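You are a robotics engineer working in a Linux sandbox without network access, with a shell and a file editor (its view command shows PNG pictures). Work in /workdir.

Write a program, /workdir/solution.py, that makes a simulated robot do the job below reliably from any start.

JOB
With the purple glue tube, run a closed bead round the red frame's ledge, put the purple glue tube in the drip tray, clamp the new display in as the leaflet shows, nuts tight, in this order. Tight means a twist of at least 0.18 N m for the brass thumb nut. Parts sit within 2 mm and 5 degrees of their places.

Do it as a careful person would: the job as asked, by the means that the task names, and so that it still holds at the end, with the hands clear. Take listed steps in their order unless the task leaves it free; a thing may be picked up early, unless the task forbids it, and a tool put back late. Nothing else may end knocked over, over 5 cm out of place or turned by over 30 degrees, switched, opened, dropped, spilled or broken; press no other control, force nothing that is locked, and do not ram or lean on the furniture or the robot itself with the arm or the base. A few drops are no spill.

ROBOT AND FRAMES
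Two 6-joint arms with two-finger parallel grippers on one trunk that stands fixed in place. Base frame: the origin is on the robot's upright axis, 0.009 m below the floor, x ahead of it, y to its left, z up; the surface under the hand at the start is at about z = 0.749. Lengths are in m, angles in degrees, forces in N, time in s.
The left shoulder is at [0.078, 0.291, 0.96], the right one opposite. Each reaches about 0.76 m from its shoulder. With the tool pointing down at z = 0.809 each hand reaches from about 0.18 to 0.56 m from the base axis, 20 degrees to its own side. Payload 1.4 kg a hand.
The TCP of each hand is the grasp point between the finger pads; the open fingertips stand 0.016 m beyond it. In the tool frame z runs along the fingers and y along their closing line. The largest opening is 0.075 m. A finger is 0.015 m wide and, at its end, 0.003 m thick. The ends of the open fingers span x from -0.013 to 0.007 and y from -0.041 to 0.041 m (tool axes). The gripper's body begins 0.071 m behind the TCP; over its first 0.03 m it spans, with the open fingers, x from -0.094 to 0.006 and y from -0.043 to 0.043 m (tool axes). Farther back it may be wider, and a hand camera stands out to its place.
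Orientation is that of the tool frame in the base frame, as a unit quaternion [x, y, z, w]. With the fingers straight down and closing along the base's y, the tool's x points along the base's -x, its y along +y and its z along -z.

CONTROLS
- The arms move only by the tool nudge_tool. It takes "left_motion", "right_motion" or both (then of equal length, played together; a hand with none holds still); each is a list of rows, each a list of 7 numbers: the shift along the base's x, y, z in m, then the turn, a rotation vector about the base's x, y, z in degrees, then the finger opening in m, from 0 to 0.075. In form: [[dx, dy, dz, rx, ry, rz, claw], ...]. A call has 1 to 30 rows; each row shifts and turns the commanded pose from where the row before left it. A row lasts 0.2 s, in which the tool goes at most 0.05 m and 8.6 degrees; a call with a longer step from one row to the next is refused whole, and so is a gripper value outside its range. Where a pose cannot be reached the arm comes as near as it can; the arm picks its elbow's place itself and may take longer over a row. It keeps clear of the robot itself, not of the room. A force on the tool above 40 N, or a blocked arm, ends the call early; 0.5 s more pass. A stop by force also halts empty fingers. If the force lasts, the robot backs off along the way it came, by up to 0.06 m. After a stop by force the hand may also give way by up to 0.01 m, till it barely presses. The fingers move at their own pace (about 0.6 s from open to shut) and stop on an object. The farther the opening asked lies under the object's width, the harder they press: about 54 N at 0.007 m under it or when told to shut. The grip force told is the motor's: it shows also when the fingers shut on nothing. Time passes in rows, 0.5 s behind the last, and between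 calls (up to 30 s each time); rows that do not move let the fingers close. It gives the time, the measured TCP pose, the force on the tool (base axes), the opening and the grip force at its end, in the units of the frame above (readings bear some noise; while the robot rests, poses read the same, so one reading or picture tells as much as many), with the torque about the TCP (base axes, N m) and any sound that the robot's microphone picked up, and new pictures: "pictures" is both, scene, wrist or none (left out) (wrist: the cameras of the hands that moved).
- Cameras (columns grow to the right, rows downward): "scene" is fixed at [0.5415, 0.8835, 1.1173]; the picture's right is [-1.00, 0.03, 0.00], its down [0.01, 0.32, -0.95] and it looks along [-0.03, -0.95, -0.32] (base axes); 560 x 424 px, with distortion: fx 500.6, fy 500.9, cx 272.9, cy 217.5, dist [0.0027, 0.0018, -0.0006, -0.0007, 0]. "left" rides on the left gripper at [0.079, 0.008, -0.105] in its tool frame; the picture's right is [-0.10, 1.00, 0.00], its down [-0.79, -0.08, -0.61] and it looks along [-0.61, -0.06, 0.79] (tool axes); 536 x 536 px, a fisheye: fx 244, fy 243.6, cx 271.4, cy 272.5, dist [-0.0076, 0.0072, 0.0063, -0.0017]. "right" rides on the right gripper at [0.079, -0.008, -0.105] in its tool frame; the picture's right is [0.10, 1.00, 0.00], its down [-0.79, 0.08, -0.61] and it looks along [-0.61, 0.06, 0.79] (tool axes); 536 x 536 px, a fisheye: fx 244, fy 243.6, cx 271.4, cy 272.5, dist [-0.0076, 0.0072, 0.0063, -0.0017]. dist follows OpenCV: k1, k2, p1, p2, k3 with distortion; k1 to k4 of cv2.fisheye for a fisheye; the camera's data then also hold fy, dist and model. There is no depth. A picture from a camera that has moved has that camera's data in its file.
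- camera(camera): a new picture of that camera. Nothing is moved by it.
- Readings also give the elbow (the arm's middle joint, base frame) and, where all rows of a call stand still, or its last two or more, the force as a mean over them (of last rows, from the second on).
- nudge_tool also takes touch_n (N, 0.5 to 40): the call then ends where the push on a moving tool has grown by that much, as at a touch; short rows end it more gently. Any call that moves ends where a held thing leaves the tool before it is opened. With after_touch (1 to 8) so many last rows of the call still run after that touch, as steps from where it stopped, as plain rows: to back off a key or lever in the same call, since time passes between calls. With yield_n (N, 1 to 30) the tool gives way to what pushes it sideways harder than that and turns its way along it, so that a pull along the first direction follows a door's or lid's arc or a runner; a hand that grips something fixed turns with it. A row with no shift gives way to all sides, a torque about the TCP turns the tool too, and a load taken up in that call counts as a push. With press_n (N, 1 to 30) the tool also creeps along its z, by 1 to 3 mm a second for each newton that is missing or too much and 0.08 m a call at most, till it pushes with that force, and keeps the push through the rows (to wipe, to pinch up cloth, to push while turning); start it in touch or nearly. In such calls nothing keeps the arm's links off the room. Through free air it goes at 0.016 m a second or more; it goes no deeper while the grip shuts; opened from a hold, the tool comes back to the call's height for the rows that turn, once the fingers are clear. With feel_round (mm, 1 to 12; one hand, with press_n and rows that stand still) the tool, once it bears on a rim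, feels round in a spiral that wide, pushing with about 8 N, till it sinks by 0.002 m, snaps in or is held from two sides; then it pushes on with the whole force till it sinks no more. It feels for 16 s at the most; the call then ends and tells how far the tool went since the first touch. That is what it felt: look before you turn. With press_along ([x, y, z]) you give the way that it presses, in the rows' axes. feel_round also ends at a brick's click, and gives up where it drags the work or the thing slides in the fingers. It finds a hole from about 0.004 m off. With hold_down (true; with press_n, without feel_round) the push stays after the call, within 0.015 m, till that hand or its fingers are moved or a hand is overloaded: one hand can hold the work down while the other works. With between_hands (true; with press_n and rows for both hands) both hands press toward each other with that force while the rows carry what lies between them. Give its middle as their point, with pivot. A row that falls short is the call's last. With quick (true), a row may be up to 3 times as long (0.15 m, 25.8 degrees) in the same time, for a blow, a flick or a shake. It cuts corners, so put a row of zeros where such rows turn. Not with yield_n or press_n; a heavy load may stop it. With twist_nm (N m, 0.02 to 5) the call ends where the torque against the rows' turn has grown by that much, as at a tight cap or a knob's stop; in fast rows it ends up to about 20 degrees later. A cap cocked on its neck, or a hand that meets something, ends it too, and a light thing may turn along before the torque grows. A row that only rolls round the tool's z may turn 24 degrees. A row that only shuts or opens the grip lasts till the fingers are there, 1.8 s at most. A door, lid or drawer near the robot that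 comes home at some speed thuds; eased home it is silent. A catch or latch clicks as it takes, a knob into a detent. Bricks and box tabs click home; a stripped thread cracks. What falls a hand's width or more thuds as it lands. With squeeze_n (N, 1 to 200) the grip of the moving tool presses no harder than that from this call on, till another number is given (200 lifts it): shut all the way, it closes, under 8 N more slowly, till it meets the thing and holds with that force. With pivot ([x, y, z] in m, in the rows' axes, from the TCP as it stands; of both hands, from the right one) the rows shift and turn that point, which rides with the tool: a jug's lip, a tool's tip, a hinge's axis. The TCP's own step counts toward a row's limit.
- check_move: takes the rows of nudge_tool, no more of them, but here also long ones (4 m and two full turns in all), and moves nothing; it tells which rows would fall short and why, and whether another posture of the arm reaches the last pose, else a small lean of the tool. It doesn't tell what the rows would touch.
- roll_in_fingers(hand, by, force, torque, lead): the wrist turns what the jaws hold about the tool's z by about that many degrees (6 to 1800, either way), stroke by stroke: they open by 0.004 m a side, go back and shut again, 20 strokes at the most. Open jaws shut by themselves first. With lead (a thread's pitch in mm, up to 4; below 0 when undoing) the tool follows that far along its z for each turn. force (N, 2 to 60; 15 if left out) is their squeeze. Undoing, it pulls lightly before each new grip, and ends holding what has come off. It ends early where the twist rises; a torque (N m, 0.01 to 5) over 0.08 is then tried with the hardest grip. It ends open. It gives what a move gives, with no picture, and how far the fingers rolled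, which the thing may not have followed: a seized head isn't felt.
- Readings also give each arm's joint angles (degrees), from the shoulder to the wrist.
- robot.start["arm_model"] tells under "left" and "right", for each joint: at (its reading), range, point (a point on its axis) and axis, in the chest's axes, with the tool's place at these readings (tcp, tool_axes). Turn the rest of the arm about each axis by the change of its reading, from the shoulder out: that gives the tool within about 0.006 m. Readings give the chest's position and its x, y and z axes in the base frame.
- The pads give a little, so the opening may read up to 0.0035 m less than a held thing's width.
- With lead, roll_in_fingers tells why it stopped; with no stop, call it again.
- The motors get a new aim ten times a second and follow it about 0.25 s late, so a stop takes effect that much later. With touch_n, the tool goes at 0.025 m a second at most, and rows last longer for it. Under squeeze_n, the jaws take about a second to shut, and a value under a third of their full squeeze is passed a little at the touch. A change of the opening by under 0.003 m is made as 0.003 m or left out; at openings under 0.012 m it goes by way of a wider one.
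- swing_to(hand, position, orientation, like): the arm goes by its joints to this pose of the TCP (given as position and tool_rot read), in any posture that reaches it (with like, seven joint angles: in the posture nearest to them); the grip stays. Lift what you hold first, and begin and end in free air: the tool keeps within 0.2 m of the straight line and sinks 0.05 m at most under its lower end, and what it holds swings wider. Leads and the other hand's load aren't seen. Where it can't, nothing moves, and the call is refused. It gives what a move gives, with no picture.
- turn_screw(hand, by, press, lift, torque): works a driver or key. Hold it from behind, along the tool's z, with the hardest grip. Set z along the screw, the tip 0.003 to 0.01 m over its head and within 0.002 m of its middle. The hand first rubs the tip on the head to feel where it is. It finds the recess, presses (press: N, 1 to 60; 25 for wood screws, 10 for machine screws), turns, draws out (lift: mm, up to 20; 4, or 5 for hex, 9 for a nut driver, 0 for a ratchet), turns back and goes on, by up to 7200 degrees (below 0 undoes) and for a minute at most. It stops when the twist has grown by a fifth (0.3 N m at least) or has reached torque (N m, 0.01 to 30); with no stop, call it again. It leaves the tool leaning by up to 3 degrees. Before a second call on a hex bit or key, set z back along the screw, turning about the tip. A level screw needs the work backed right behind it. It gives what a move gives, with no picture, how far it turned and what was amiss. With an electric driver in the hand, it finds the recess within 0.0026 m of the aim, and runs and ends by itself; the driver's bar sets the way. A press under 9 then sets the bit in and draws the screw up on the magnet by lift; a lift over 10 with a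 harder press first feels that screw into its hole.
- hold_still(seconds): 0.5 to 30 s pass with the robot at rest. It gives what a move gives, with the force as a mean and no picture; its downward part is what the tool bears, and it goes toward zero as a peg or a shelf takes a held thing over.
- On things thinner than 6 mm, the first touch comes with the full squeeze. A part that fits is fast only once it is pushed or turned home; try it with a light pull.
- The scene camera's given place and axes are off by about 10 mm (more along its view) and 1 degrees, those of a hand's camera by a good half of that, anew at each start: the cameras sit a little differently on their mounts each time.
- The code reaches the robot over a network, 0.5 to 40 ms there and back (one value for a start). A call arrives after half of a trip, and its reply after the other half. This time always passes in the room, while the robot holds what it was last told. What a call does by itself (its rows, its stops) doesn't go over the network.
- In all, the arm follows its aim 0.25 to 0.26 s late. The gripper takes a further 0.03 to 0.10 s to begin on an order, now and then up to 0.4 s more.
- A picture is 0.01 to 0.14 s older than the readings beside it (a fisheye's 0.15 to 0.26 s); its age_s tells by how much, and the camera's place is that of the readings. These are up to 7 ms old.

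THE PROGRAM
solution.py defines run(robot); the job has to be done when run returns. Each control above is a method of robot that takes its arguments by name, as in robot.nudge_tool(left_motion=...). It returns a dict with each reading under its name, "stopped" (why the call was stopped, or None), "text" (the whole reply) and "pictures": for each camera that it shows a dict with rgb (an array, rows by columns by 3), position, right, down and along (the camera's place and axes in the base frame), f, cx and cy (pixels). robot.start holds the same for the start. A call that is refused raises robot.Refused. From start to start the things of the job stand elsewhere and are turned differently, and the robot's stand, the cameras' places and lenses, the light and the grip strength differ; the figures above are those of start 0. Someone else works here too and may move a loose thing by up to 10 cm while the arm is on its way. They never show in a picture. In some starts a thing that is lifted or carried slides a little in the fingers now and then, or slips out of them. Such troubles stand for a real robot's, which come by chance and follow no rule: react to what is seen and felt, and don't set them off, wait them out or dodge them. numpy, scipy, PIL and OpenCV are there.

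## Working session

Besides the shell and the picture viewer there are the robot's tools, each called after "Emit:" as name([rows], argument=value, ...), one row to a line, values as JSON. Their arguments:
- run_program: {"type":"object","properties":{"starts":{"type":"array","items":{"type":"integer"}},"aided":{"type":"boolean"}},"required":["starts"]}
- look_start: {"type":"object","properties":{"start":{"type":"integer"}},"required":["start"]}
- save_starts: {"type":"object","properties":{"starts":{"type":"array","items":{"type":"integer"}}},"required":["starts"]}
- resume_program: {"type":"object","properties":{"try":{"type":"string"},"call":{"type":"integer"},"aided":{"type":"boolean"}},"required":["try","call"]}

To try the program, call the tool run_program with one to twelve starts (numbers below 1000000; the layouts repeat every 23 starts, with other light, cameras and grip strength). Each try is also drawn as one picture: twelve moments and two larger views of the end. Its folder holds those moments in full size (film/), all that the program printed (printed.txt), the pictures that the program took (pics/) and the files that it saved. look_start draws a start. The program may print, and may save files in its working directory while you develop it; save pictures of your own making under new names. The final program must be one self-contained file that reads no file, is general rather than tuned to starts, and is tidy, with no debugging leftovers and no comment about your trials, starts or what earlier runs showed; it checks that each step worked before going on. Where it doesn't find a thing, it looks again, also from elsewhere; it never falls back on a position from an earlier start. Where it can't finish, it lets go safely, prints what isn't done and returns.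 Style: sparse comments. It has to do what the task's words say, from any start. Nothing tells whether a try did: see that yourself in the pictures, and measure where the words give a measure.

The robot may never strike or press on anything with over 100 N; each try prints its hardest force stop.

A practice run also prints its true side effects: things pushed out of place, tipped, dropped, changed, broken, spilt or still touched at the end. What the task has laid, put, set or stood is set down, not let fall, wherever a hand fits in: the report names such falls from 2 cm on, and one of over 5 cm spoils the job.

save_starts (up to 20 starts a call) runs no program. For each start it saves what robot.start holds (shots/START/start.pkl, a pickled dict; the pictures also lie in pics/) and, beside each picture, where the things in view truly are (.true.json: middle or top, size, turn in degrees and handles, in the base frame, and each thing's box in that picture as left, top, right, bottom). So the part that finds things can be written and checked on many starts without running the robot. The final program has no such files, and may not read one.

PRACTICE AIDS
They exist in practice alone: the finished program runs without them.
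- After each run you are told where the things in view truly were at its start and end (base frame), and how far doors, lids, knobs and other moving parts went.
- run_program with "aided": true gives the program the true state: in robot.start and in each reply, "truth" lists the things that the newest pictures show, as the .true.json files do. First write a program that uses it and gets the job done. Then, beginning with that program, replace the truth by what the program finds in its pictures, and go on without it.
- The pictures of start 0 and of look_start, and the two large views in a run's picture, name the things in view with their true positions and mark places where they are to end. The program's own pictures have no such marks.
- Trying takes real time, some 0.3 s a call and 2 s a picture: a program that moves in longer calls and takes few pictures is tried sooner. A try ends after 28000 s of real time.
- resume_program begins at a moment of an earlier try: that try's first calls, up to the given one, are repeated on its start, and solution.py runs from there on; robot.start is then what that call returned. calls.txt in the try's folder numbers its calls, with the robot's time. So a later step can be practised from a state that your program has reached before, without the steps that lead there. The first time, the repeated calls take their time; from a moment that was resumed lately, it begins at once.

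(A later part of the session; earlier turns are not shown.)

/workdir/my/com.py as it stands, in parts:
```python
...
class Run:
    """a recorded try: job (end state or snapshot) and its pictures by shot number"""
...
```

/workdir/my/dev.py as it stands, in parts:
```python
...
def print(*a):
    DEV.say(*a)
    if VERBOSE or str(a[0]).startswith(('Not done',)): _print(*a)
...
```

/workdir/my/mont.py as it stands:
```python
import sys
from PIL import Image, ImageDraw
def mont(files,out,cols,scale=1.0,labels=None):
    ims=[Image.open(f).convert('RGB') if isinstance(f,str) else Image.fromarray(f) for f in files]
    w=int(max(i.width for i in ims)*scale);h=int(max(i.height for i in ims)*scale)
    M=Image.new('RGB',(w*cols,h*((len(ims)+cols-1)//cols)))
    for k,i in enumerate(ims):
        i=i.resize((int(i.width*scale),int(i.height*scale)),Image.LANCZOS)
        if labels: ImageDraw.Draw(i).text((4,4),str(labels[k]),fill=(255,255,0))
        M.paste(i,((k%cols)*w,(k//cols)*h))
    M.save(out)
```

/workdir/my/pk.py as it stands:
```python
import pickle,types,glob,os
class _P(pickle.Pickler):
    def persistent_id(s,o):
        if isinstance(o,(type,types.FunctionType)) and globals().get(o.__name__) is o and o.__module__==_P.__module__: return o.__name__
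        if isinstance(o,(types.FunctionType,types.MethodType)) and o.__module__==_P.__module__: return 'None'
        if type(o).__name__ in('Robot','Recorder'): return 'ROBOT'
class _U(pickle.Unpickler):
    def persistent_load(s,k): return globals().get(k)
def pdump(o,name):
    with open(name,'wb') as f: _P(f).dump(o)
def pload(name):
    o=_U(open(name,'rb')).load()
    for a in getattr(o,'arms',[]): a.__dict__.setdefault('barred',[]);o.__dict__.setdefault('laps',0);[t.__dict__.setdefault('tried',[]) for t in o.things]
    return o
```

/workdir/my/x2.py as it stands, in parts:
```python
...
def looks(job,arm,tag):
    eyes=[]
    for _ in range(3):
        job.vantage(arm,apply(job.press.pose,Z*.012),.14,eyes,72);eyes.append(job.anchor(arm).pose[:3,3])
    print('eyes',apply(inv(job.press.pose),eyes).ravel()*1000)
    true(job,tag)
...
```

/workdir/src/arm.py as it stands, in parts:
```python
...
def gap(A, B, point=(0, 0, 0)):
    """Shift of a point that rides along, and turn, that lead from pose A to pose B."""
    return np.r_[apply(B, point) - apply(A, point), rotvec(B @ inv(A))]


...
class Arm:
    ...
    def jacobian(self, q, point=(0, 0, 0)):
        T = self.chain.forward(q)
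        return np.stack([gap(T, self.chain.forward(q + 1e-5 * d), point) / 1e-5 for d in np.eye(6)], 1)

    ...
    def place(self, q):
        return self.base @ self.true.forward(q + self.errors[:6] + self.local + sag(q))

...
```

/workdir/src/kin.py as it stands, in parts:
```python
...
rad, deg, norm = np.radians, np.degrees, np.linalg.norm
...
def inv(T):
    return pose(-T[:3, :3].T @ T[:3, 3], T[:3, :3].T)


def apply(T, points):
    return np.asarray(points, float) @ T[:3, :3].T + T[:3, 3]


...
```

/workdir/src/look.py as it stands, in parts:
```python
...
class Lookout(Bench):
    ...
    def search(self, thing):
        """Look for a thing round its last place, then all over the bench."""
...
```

```bash
cd /workdir && cat > my/t83.py <<'E'
import sys,glob,os,re; sys.path.insert(0,'my')
from com import *
r=Run(sys.argv[1]);n0,n1=int(sys.argv[2]),int(sys.argv[3])
a,L=r.looks[n0];i0=[k for k,x in enumerate(a.log) if x is L][0];P=r.job.press.pose
f=lambda v:' '.join('%4.1f'%x for x in v)
for l in a.log[i0:]:
    if isinstance(l[0],str):
        if l[4]>n1: break
        at=[x for x in open(r.dir+'/detail.txt') if x.startswith(f'[{l[4]}] measure')][0];at=np.array(re.search(r' at \[([^]]*)\]',at)[1].split(),float)
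        p0=at[:3];T0=a.place(l[1]);pt=apply(inv(T0)@P,p0*1e-3);q=l[1];print('look',l[4],f(p0));continue
    p=p0+P[:3,:3].T@gap(T0,a.place(l[3]),pt)[:3]*1e3
    print('  want',f(deg(l[4][:5])) if len(l)>4 else len(l[0]),'| went',f(deg(l[3]-q)[:5]),'| at',f(p),'F',f(l[2][a.side+'_contact_force']));q=l[3]
print(deg(q).round(),(a.jacobian(q,pt)[:3,:5]*rad(1)*1e3).round(1).tolist())
E
python my/t83.py 056_start151 287 311
```

```text
look 287  0.0 -0.1 31.0
  want  0.0  0.9  0.0 -0.7  0.1 | went  0.0  1.0 -0.1 -0.2  0.0 | at -1.4 -1.5 21.2 F -2.7 -1.0 -2.6
  want  0.0  0.0  0.0 -0.5  0.1 | went  0.0 -0.0 -0.0 -0.4  0.1 | at -0.2 -0.2 22.2 F -1.5  0.2 -2.5
look 289 -0.7 -0.9 21.9
  want  0.0  0.0  0.0 -0.3  0.0 | went  0.1 -0.0  0.0 -0.1 -0.0 | at -1.3 -0.1 22.0 F -1.7 -1.0 -1.8
  want  0.0  0.0  0.0 -0.2  0.1 | went  0.0 -0.0  0.1 -0.3  0.1 | at -0.8  0.8 22.6 F  0.3 -0.1 -0.9
look 291  0.2  0.1 22.6
  want  0.0  0.2  0.0 -0.2  0.0 | went -0.0  0.1  0.1 -0.2 -0.1 | at  0.3 -0.4 20.8 F  1.3  1.1 -2.0
  want  0.0  0.3  0.0 -0.3  0.1 | went  0.0  0.2 -0.1 -0.1  0.1 | at  0.2 -0.1 19.7 F -1.2 -0.6 -2.7
  want  0.0  0.0  0.7 -0.9  0.0 | went  0.0 -0.1  0.6 -0.9  0.0 | at  0.6  0.3 18.4 F  0.3 -1.5  0.0
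  want  0.0  0.2  0.0  0.0  0.0 | went  0.0  0.1 -0.1  0.1 -0.0 | at  0.6  0.1 18.0 F -3.7 -3.8  0.2
  want  0.0  0.1  0.0  0.0  0.0 | went  0.0 -0.0  0.1 -0.1  0.1 | at  0.3  0.2 18.1 F  0.7 -1.0  0.4
  want  0.0  0.4  0.0 -0.3 -0.1 | went  0.0 -0.0  0.0 -0.0 -0.1 | at  0.5  0.1 18.1 F  0.0 -1.2  0.3
  want  0.0  0.4  0.0 -0.2  0.0 | went  0.0 -0.0  0.0 -0.0 -0.0 | at  0.5  0.1 18.1 F  0.4 -0.3  0.7
  want  0.0  0.4  0.0 -0.3  0.0 | went  0.0  0.1 -0.1  0.1  0.0 | at  0.7  0.2 17.9 F -1.3 -2.1  0.9
  want  0.0  0.4  0.0 -0.2  0.0 | went  0.0 -0.1  0.1 -0.0 -0.0 | at  0.6  0.2 18.2 F -0.3 -0.6  0.3
look 293  0.9  0.1 18.5
  want  0.0  0.0 -0.6  0.9  0.0 | went -0.1 -0.0 -0.4  0.6  0.0 | at  1.7 -1.0 19.9 F  0.4  0.5 -3.0
  want  0.0  0.0 -0.6  0.7  0.0 | went  0.0 -0.0  0.0  0.1  0.0 | at  1.5 -1.3 19.7 F  2.2  0.3 -2.5
  want  0.0  0.0 -0.6  0.6  0.0 | went  0.0  0.1 -0.5  0.4 -0.0 | at  1.9 -1.0 20.8 F -0.8  0.2 -1.9
  want  0.0 -0.2  0.0  0.3  0.0 | went  0.0 -0.1  0.1 -0.0 -0.0 | at  1.6 -1.2 21.0 F  4.1  2.4 -3.0
  want  0.0 -0.1  0.0  0.3  0.0 | went  0.0 -0.0  0.0  0.6  0.0 | at -0.3 -2.6 20.0 F  3.8  1.1 -4.0
  want  0.0 -0.2  0.0 -0.3  0.0 | went  0.0 -0.2  0.0 -0.5  0.0 | at  1.5 -1.0 22.4 F  3.5  1.8 -2.5
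  want  0.0  0.0  0.0  0.2  0.0 | went  0.0  0.1 -0.1  0.1 -0.1 | at  1.6 -1.2 22.0 F  0.4  0.8 -2.5
  want  0.0  0.0  0.0  0.1  0.0 | went  0.0 -0.0  0.0  0.0  0.0 | at  1.5 -1.2 22.0 F  1.1  0.7 -1.9
  want  0.0  0.0  0.0  0.1  0.0 | went  0.0  0.0 -0.0  0.2  0.0 | at  0.9 -1.8 21.5 F  0.1 -0.1 -1.6
  want  0.0  0.0  0.0  0.0  0.0 | went  0.0  0.0 -0.1  0.0  0.0 | at  1.0 -1.7 21.5 F -1.1 -0.3 -2.2
  want  0.0  0.0  0.0  0.0  0.0 | went  0.0 -0.0  0.0 -0.0 -0.0 | at  0.9 -1.7 21.5 F -1.5 -0.4 -2.8
  want  0.0  0.0  0.0  0.0  0.0 | went  0.0 -0.1  0.1 -0.0  0.1 | at  0.8 -1.6 21.8 F  0.3  0.4 -1.9
  want  0.0  0.0  0.0  0.0  0.0 | went  0.0 -0.0 -0.0  0.0 -0.0 | at  0.9 -1.6 21.8 F  1.0  0.2 -1.7
  want  0.0  0.0  0.0  0.0  0.0 | went  0.0  0.0  0.0  0.0  0.0 | at  0.9 -1.6 21.8 F  0.7  0.7 -2.9
  want  0.0  0.0  0.0  0.0  0.0 | went  0.0  0.0  0.0  0.0  0.0 | at  0.9 -1.6 21.8 F  1.7  1.2 -3.3
  want  0.0  0.0  0.0  0.0  0.0 | went  0.0 -0.0  0.0  0.0  0.0 | at  0.8 -1.6 21.8 F  0.5  0.8 -1.7
  want  0.0  0.0  0.0  0.0 -0.0 | went  0.0 -0.1  0.1 -0.1 -0.0 | at  0.8 -1.6 21.9 F  2.6  1.5 -2.1
  want  0.0  0.0  0.0  0.0  0.0 | went  0.0  0.1 -0.1  0.1  0.0 | at  0.9 -1.6 21.8 F  1.3  0.2 -2.3
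  want  0.0  0.0  0.0  0.0  0.0 | went  0.0  0.0 -0.1 -0.0 -0.0 | at  1.1 -1.5 21.8 F -1.5 -0.8 -2.4
look 295  0.1 -0.9 21.5
  want  0.0  0.3  0.0 -0.2  0.0 | went  0.1  0.4 -0.0 -0.3 -0.0 | at -0.4 -0.0 18.7 F -3.0 -0.9 -3.4
  want  0.0  0.0  0.6 -0.7  0.1 | went  0.0 -0.1  0.5 -0.5  0.1 | at -0.6  0.0 18.1 F  0.2  0.2 -3.2
  want  0.0  0.0  0.7 -0.9  0.0 | went  0.0 -0.1  0.4 -0.7  0.3 | at -1.2  1.1 17.7 F  1.9 -0.1 -1.7
  want  0.0  0.0  0.8 -0.9 -0.3 | went  0.0 -0.0  0.1 -0.2  0.0 | at -1.1  1.2 17.5 F  0.8 -1.8 -0.3
  want  0.0  0.2  0.0  0.0 -0.3 | went  0.0  0.0 -0.0 -0.0  0.0 | at -1.1  1.2 17.3 F -1.3 -1.4  0.7
  want  0.0  0.2  0.0  0.0 -0.3 | went  0.0  0.0  0.0  0.0  0.0 | at -1.1  1.2 17.3 F -0.9 -0.7 -0.7
look 297  0.8  0.3 17.7
  want  0.0  0.0 -0.6  0.9  0.0 | went -0.2  0.0 -0.1  0.1  0.0 | at  2.0 -0.7 18.1 F -2.0 -1.0 -2.5
  want  0.0  0.0 -0.6  0.9  0.0 | went  0.0  0.0 -0.2  0.6 -0.0 | at  1.4 -1.5 18.3 F -0.1  0.0 -2.0
  want  0.0  0.0 -0.8  0.9  0.0 | went  0.0 -0.0 -0.1  0.4 -0.1 | at  0.7 -2.2 18.3 F  0.1 -0.1 -2.7
  want  0.0 -0.4  0.0  0.0  0.1 | went  0.0 -0.0  0.0 -0.0  0.2 | at  0.3 -1.6 18.9 F -0.3  0.1 -2.3
  want  0.0 -0.3  0.0  0.0 -0.1 | went  0.0 -0.2  0.0 -0.0 -0.1 | at  1.0 -1.5 20.5 F  0.1  0.3 -2.1
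  want  0.0 -0.1  0.0  0.0  0.0 | went  0.0 -0.1 -0.1  0.0 -0.0 | at  1.4 -1.1 21.9 F -0.2 -0.2 -3.6
  want  0.0  0.0  0.0  0.0  0.0 | went  0.0  0.0  0.0  0.0  0.0 | at  1.2 -1.1 21.6 F  1.5 -0.5 -2.0
  want  0.0  0.0  0.0  0.0  0.0 | went  0.0 -0.1  0.1 -0.1  0.0 | at  1.1 -1.2 21.7 F  2.0  0.7 -3.0
  want  0.0  0.0  0.0  0.0  0.0 | went  0.0  0.0  0.0 -0.0  0.0 | at  1.0 -1.2 21.5 F  3.0  2.5 -2.5
  want  0.0  0.0  0.0 -0.1 -0.1 | went  0.0  0.0 -0.1 -0.2 -0.0 | at  1.6 -0.6 22.0 F  2.0  1.6 -2.9
  want  0.0  0.0  0.0  0.1 -0.1 | went  0.0  0.0 -0.1  0.0 -0.1 | at  1.7 -0.7 21.9 F  0.1  0.8 -2.4
  want  0.0  0.0  0.0  0.1  0.0 | went  0.0 -0.1  0.1 -0.1 -0.0 | at  1.5 -0.9 21.9 F  2.4  1.6 -1.9
  want  0.0  0.0  0.0  0.0  0.0 | went  0.0  0.1 -0.2  0.1  0.0 | at  1.5 -0.6 22.0 F -0.9 -0.6 -2.7
  want  0.0  0.0  0.0  0.2  0.0 | went  0.0 -0.0  0.1  0.4  0.0 | at  0.2 -1.9 21.0 F  0.9  0.6 -2.3
  want  0.0  0.0  0.0 -0.3  0.0 | went  0.0 -0.1  0.1 -0.1  0.0 | at  0.2 -1.9 21.1 F  2.4  1.6 -3.5
  want  0.0  0.0  0.0 -0.3  0.0 | went  0.0  0.1 -0.2  0.0 -0.0 | at  0.7 -1.5 21.2 F -1.1 -1.0 -2.4
  want  0.0  0.0  0.0 -0.2  0.0 | went  0.0 -0.0  0.1 -0.2 -0.0 | at  1.1 -1.4 21.3 F  1.5  1.2 -2.4
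  want  0.0 -0.1  0.0  0.0  0.0 | went  0.0 -0.1  0.0  0.0 -0.0 | at  1.1 -1.4 21.9 F  2.7  1.3 -2.4
  want  0.0  0.0  0.0  0.0  0.0 | went  0.0  0.1  0.0 -0.0  0.0 | at  1.1 -1.4 21.4 F  0.0  0.4 -2.2
look 299 -0.2 -0.7 20.9
  want  0.0  0.0  0.0 -0.2  0.0 | went  0.1  0.0 -0.1 -0.1  0.0 | at -0.3  0.4 21.4 F -1.5 -0.4 -2.1
  want  0.0  0.0  0.0  0.0  0.0 | went  0.0 -0.0  0.1 -0.1  0.0 | at -0.7  0.5 21.3 F  0.1 -0.5 -2.8
  want  0.0  0.0  0.0  0.0  0.0 | went  0.0  0.0 -0.0  0.0  0.0 | at -0.6  0.5 21.3 F  0.5  0.1 -2.9
  want  0.0  0.0  0.0  0.0  0.0 | went  0.0 -0.1  0.1 -0.0 -0.0 | at -0.5  0.2 21.4 F  1.5  1.4 -2.1
  want  0.0  0.0  0.0  0.0  0.0 | went  0.0  0.1 -0.2  0.1 -0.0 | at -0.3  0.4 21.3 F -1.2 -0.9 -2.5
  want  0.0  0.0  0.0  0.0  0.0 | went  0.0 -0.1  0.2 -0.1  0.1 | at -0.7  0.3 21.5 F  2.0  1.8 -1.4
  want  0.0  0.0  0.0  0.0  0.0 | went  0.0  0.1 -0.1  0.0 -0.0 | at -0.3  0.4 21.3 F  0.8  1.2 -2.8
  want  0.0  0.0  0.0  0.0  0.0 | went  0.0 -0.0  0.0  0.0  0.0 | at -0.4  0.4 21.3 F  0.3  1.0 -1.8
  want  0.0  0.0  0.0  0.0  0.0 | went  0.0  0.0 -0.0 -0.0 -0.0 | at -0.3  0.4 21.3 F  0.2  0.5 -3.1
  want  0.0  0.0  0.0  0.0  0.0 | went  0.0  0.0  0.0  0.0  0.0 | at -0.3  0.4 21.3 F  0.6  0.5 -1.9
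  want  0.0  0.0  0.0  0.0  0.0 | went  0.0  0.0  0.0  0.0  0.0 | at -0.3  0.4 21.3 F  0.0 -0.2 -2.8
  want  0.0  0.0  0.0  0.0  0.0 | went  0.0  0.0 -0.0  0.0  0.0 | at -0.6  0.5 21.3 F  0.5  0.3 -2.5
  want  0.0  0.0  0.0  0.0  0.0 | went  0.0  0.0 -0.0  0.0  0.0 | at -0.5  0.5 21.3 F -0.1  0.5 -3.0
  want  0.0  0.0  0.0  0.0  0.0 | went  0.0 -0.1  0.1 -0.0 -0.0 | at -0.6  0.4 21.5 F  2.1  2.0 -2.4
  want  0.0  0.0  0.0  0.0  0.0 | went  0.0  0.0  0.0 -0.0 -0.0 | at -0.4  0.3 21.4 F  2.5  1.1 -1.7
  want  0.0  0.0  0.0  0.0  0.0 | went  0.0  0.1 -0.1  0.0  0.0 | at -0.4  0.4 21.3 F  1.9  1.3 -2.2
look 301  0.2  0.1 21.5
  want  0.0  0.0  0.0  0.0  0.0 | went -0.1  0.0  0.0  0.0  0.0 | at  0.7 -0.4 21.5 F  1.0  0.4 -2.7
  want  0.0  0.0  0.0  0.0  0.0 | went  0.0  0.0 -0.0  0.0  0.0 | at  0.4 -0.3 21.5 F  0.3  0.2 -2.1
  want  0.0  0.0  0.0  0.0  0.0 | went  0.0  0.0 -0.0  0.0  0.0 | at  0.6 -0.3 21.5 F  0.5 -0.8 -2.4
  want  0.0  0.0  0.0  0.0  0.0 | went  0.0 -0.0  0.0  0.0 -0.0 | at  0.5 -0.3 21.5 F  0.7  1.2 -2.3
  want  0.0  0.0  0.0  0.0  0.0 | went  0.0 -0.0  0.0  0.0 -0.0 | at  0.7 -0.4 21.5 F -0.7  0.3 -2.5
  want  0.0  0.0  0.0  0.0  0.0 | went  0.0  0.0 -0.0 -0.0 -0.0 | at  0.7 -0.3 21.5 F -0.5  0.6 -2.8
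  want  0.0  0.0  0.0  0.0  0.0 | went  0.0  0.0 -0.1  0.1  0.0 | at  0.6 -0.2 21.5 F -1.6 -0.6 -2.3
  want  0.0  0.0  0.0  0.0 -0.0 | went  0.0  0.0  0.0 -0.0 -0.1 | at  0.7 -0.4 21.4 F -0.8  0.0 -2.2
  want  0.0  0.0  0.0  0.0  0.0 | went  0.0 -0.0  0.0  0.0  0.0 | at  0.5 -0.2 21.5 F -1.1 -1.2 -2.5
  want  0.0  0.0  0.0  0.0  0.0 | went  0.0 -0.0  0.1 -0.1  0.0 | at  0.6 -0.3 21.5 F  0.8  0.3 -2.5
  want  0.0  0.0  0.0  0.0  0.0 | went  0.0 -0.1  0.1 -0.0 -0.0 | at  0.6 -0.5 21.6 F  2.8  1.6 -3.2
  want  0.0  0.0  0.0  0.0  0.0 | went  0.0  0.1 -0.1  0.0  0.0 | at  0.6 -0.3 21.5 F  0.9  1.0 -2.3
  want  0.0  0.0  0.0  0.0  0.0 | went  0.0  0.0 -0.0  0.0  0.0 | at  0.6 -0.3 21.5 F  0.6  0.2 -2.1
  want  0.0  0.0  0.0  0.0  0.0 | went  0.0  0.0  0.0  0.0  0.0 | at  0.6 -0.3 21.5 F  1.0  0.0 -1.6
  want  0.0  0.0  0.0  0.0  0.0 | went  0.0 -0.0  0.0  0.0  0.0 | at  0.6 -0.3 21.5 F -0.3  0.3 -1.8
  want  0.0  0.0  0.0  0.0  0.0 | went  0.0  0.0  0.0  0.0  0.0 | at  0.6 -0.3 21.5 F -0.5  0.5 -2.3
look 303 -0.1 -0.0 21.5
  want  0.0  0.0  0.0  0.0  0.0 | went  0.0 -0.0  0.0 -0.0 -0.0 | at  0.1  0.1 21.5 F -0.5 -0.6 -2.2
  want  0.0  0.0  0.0  0.0  0.0 | went  0.0  0.0 -0.1  0.0 -0.0 | at  0.1  0.2 21.5 F -0.9 -1.1 -2.6
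  want  0.0  0.0  0.0  0.0  0.0 | went  0.0 -0.0  0.1 -0.0  0.1 | at -0.1  0.2 21.5 F  1.2  0.8 -1.4
  want  0.0  0.0  0.0  0.0  0.0 | went  0.0 -0.0  0.0  0.0 -0.0 | at  0.1  0.1 21.5 F  0.4  0.7 -3.6
  want  0.0  0.0  0.0  0.0  0.0 | went  0.0  0.0 -0.0 -0.0 -0.0 | at -0.0  0.1 21.5 F  0.3  0.3 -1.9
  want  0.0  0.0  0.0  0.0  0.0 | went  0.0 -0.0  0.0  0.0  0.0 | at  0.0  0.1 21.5 F  1.1  0.7 -2.1
  want  0.0  0.0  0.0  0.0  0.0 | went  0.0 -0.0  0.0  0.0 -0.0 | at -0.1  0.1 21.5 F  0.9  0.8 -3.1
  want  0.0  0.0  0.0  0.0  0.0 | went  0.0  0.0 -0.0 -0.0 -0.0 | at  0.1  0.1 21.5 F  0.4  0.1 -2.5
  want  0.0  0.0  0.0  0.0  0.0 | went  0.0  0.0 -0.1  0.0 -0.0 | at  0.1  0.2 21.5 F -1.3 -1.5 -2.9
  want  0.0  0.0  0.0  0.0  0.0 | went  0.0 -0.0  0.1 -0.0  0.0 | at  0.1  0.1 21.5 F  0.5 -0.2 -2.3
  want  0.0  0.0  0.0  0.0  0.0 | went  0.0 -0.0  0.0  0.0 -0.0 | at -0.1  0.1 21.5 F  0.0  1.5 -3.0
  want  0.0  0.0  0.0  0.0  0.0 | went  0.0  0.0 -0.0 -0.0  0.0 | at  0.1  0.1 21.5 F  1.0  0.1 -3.3
  want  0.0  0.0  0.0  0.0  0.0 | went  0.0  0.0 -0.1  0.0 -0.0 | at  0.1  0.2 21.5 F -1.5  0.2 -2.0
  want  0.0  0.0  0.0  0.0  0.0 | went  0.0 -0.0  0.1 -0.0  0.0 | at  0.1  0.1 21.5 F  0.7  0.9 -2.0
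  want  0.0  0.0  0.0  0.0  0.0 | went  0.0 -0.0 -0.0  0.0 -0.0 | at -0.0  0.0 21.5 F  0.2  0.6 -2.6
  want  0.0  0.0  0.0  0.0  0.0 | went  0.0  0.0 -0.1  0.0  0.1 | at  0.0  0.3 21.5 F -1.6 -0.5 -2.7
look 305  0.0  0.0 21.5
  want  0.0  0.3  0.0 -0.2  0.0 | went -0.0  0.0 -0.0 -0.0 -0.0 | at  0.2  0.1 21.4 F -2.3 -3.7 -1.7
  want  0.0  0.3  0.0 -0.1  0.0 | went  0.0  0.1  0.0 -0.1 -0.0 | at  0.3  0.0 20.3 F -3.2 -2.5 -2.1
  want  0.0  0.0  0.7 -0.9  0.0 | went  0.0 -0.1  0.6 -0.7  0.0 | at  0.3  0.0 19.1 F  1.1  1.4 -2.3
  want  0.0  0.2  0.0 -0.2  0.0 | went  0.0  0.0 -0.1  0.0 -0.0 | at  0.4  0.1 18.9 F -0.2 -1.2 -1.8
  want  0.0  0.2  0.0  0.0  0.0 | went  0.0 -0.0  0.0  0.0 -0.0 | at  0.3 -0.0 18.9 F  0.2 -1.0 -1.8
  want  0.0  0.0  0.7 -0.9  0.0 | went  0.0 -0.3  0.9 -1.0  0.0 | at  0.8  0.3 18.7 F  0.1 -0.7 -0.4
  want  0.0  0.5  0.0 -0.2  0.0 | went  0.0 -0.0  0.1 -0.1 -0.0 | at  0.7  0.3 18.6 F  1.9  0.5  0.3
  want  0.0  0.4  0.0 -0.2  0.0 | went  0.0  0.0 -0.0  0.0 -0.0 | at  0.8  0.3 18.7 F  0.3 -0.8  0.4
  want  0.0  0.5  0.0 -0.2  0.0 | went  0.0  0.1 -0.1  0.1  0.0 | at  0.9  0.4 18.6 F -1.6 -2.3  0.6
look 307  1.0  0.8 18.6
  want  0.0  0.0 -0.6  0.9  0.0 | went -0.1 -0.0 -0.0  0.0  0.0 | at  1.6  0.3 18.8 F -1.4 -1.3 -1.3
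  want  0.0  0.0 -0.6  0.9  0.0 | went  0.0 -0.0  0.0  0.0 -0.0 | at  1.7  0.3 18.8 F -1.8 -1.7 -1.0
  want  0.0  0.0 -0.6  0.9  0.0 | went  0.0  0.0 -0.2  0.4 -0.0 | at  1.2 -0.2 18.9 F -0.5 -0.2 -2.3
  want  0.0 -0.5  0.0  0.7 -0.2 | went  0.0 -0.2 -0.1  0.3 -0.1 | at  1.7 -0.2 21.5 F -3.3 -1.6 -2.3
  want  0.0 -0.2  0.0  0.6 -0.1 | went  0.0 -0.1  0.1  0.6  0.0 | at -0.4 -2.1 20.5 F  1.1  0.7 -3.5
  want  0.0 -0.1  0.0 -0.2 -0.1 | went  0.0 -0.2  0.0 -0.2 -0.3 | at  0.8 -1.8 22.0 F  1.5  0.7 -2.9
  want  0.0  0.0  0.0  0.0  0.1 | went  0.0  0.1 -0.1  0.0 -0.0 | at  0.9 -1.7 21.8 F -1.8 -1.6 -2.4
  want  0.0  0.0  0.0  0.0  0.1 | went  0.0 -0.0  0.1 -0.0  0.1 | at  0.7 -1.6 21.9 F  0.8  1.4 -2.1
look 309  0.1 -1.4 21.6
  want  0.0  0.3  0.0 -0.2  0.0 | went  0.1  0.1 -0.1 -0.1 -0.1 | at -0.1 -0.5 21.5 F -2.7 -2.0 -1.4
  want  0.0  0.2  0.0  0.0  0.1 | went  0.0  0.1  0.0  0.0  0.1 | at -0.6 -0.8 20.1 F -1.5 -0.6 -2.2
  want  0.0  0.0  0.7 -0.9  0.0 | went  0.0 -0.0  0.4 -0.5  0.1 | at -0.8 -0.6 19.2 F -1.2 -1.0 -2.3
  want  0.0  0.3  0.0 -0.3  0.0 | went  0.0  0.1 -0.1 -0.0 -0.1 | at -0.3 -0.5 19.0 F -4.4 -3.0 -2.3
  want  0.0  0.3  0.0 -0.2  0.1 | went  0.0 -0.0  0.1 -0.1  0.0 | at -0.6 -0.6 18.6 F -1.2 -1.2 -2.2
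  want  0.0  0.0  0.7 -0.9  0.0 | went  0.0 -0.0  0.3 -0.7  0.1 | at -0.1  0.1 18.3 F -0.5  0.3 -2.9
  want  0.0  0.4  0.0 -0.1  0.0 | went  0.0  0.0 -0.0  0.1 -0.1 | at  0.1 -0.2 18.2 F -2.4 -1.2 -1.9
  want  0.0  0.4  0.0 -0.2  0.1 | went  0.0 -0.0  0.1 -0.2  0.2 | at -0.3  0.2 18.1 F  0.4  0.3 -1.2
  want  0.0  0.4  0.0 -0.1 -0.0 | went  0.0  0.1 -0.2  0.1 -0.0 | at  0.1  0.3 17.9 F -3.0 -2.3 -1.7
look 311  0.8 -0.2 18.4
  want  0.0  0.0 -0.6  0.9  0.0 | went -0.1 -0.0 -0.2  0.6  0.0 | at  0.6 -1.6 18.7 F -2.5 -2.1 -2.8
  want  0.0  0.0 -0.8  0.9  0.0 | went  0.0 -0.0 -0.9  1.1  0.1 | at  1.1 -0.9 22.6 F  2.2  1.7 -2.6
  want  0.0  0.0  0.0  0.0  0.0 | went  0.0 -0.0 -0.0  0.0 -0.0 | at  1.2 -0.9 22.7 F  1.0  0.9 -2.9
  want  0.0  0.0  0.0  0.0  0.0 | went  0.0  0.0 -0.1  0.0 -0.0 | at  1.4 -1.0 22.6 F  0.1  0.6 -2.3
  want  0.0  0.0  0.0  0.0  0.1 | went  0.0  0.0 -0.0 -0.0  0.0 | at  1.3 -0.8 22.6 F  1.4  1.1 -3.5
  want  0.0  0.0  0.0  0.0  0.0 | went  0.0 -0.1  0.1  0.0 -0.1 | at  1.3 -1.1 22.9 F  2.5  2.2 -1.8
  want  0.2  0.0  0.0  0.0 -0.6 | went  0.3  0.0  0.0 -0.0 -0.5 | at  0.4  0.0 22.2 F  0.7  0.8 -2.7
  want  0.0  0.0  0.0  0.0 -0.3 | went  0.0  0.1 -0.1  0.0 -0.3 | at  1.5 -0.4 21.9 F  0.8 -0.1 -3.1
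  want  0.0  0.0  0.0  0.1  0.0 | went  0.0 -0.1  0.1 -0.0 -0.0 | at  1.2 -0.6 21.9 F  2.4  1.4 -1.9
[ 36.  60. -28.  22.  29. -32.] [[-6.9, -2.7, -4.5, -3.4, -2.4], [7.8, -1.9, -3.2, -2.4, 2.2], [0.0, -10.0, -6.0, -1.9, 0.9]]
```

```bash
cd /workdir && cat my/final.py && python my/final.py && wc solution.py && head -60 solution.py
```

```text
# builds the tidy file: final.py [target]
import sys,re,ast,collections
text=''.join(open(f'/workdir/src/{f}.py').read() for f in 'kin cam fit grip arm press tube parts scan things plan look hands job'.split())
text=''.join(l for l in text.splitlines(True) if '#DEV' not in l)
open(sys.argv[1] if len(sys.argv)>1 else '/workdir/solution.py','w').write(text)
tree=ast.parse(text);stored=collections.Counter();loaded=collections.Counter()
for n in ast.walk(tree):
    if isinstance(n,(ast.FunctionDef,ast.ClassDef)): stored[n.name]+=1
    elif isinstance(n,ast.Name): (loaded if isinstance(n.ctx,ast.Load) else stored)[n.id]+=1
    elif isinstance(n,ast.Attribute): (loaded if isinstance(n.ctx,ast.Load) else stored)[n.attr]+=1
    elif isinstance(n,ast.alias): stored[n.asname or n.name]+=1
print('unused',[k for k in stored if not loaded[k] and not k.startswith('_')])
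for f in ast.walk(tree):
    if isinstance(f,ast.FunctionDef):
        L={n.id for n in ast.walk(f) if isinstance(n,ast.Name) and isinstance(n.ctx,ast.Load)}
        S={n.id for n in ast.walk(f) if isinstance(n,ast.Name) and isinstance(n.ctx,ast.Store)}|{a.arg for a in f.args.args}
        if S-L-{'_','self'}: print(' in',f.name,S-L-{'_','self'})
print('lines',text.count('\n'),'longest',max(map(len,text.splitlines())),'DEV' in text)
unused []
 in showing {'T'}
lines 2344 longest 150 False
  2344  13269 109641 solution.py
"""Glues a new display into the red frame and clamps it in the press.

Things are found by fitting their edges in the hand cameras' pictures. The press is the landmark
that both arms are calibrated on, and while one hand works, the other one's camera watches it.
"""

import contextlib
import copy
import functools
import itertools
import math
import operator

import cv2
import numpy as np
from scipy import ndimage
from scipy.optimize import least_squares, linear_sum_assignment
from scipy.spatial import ConvexHull
from scipy.spatial.distance import cdist
from scipy.spatial.transform import Rotation

rad, deg, norm = np.radians, np.degrees, np.linalg.norm
first, counted = operator.itemgetter(0), operator.attrgetter("count")
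X, Y, Z = np.eye(3)
MM = 1e-3


# ---------------------------------------------------------------- geometry

def rot(vector):
    return cv2.Rodrigues(np.asarray(vector, float))[0]


def rotvec(matrix):
    return Rotation.from_matrix(matrix[:3, :3]).as_rotvec()


def pose(position=(0, 0, 0), axes=None):
    T = np.eye(4)
    T[:3, 3] = position
    if axes is not None:
        T[:3, :3] = axes
    return T


def inv(T):
    return pose(-T[:3, :3].T @ T[:3, 3], T[:3, :3].T)


def apply(T, points):
    return np.asarray(points, float) @ T[:3, :3].T + T[:3, 3]


def unit(v):
    v = np.asarray(v, float)
    return v / norm(v, axis=-1, keepdims=True)


def metric(spread):
    return np.r_[np.multiply(spread[:3], MM), rad(spread[3:])]
```

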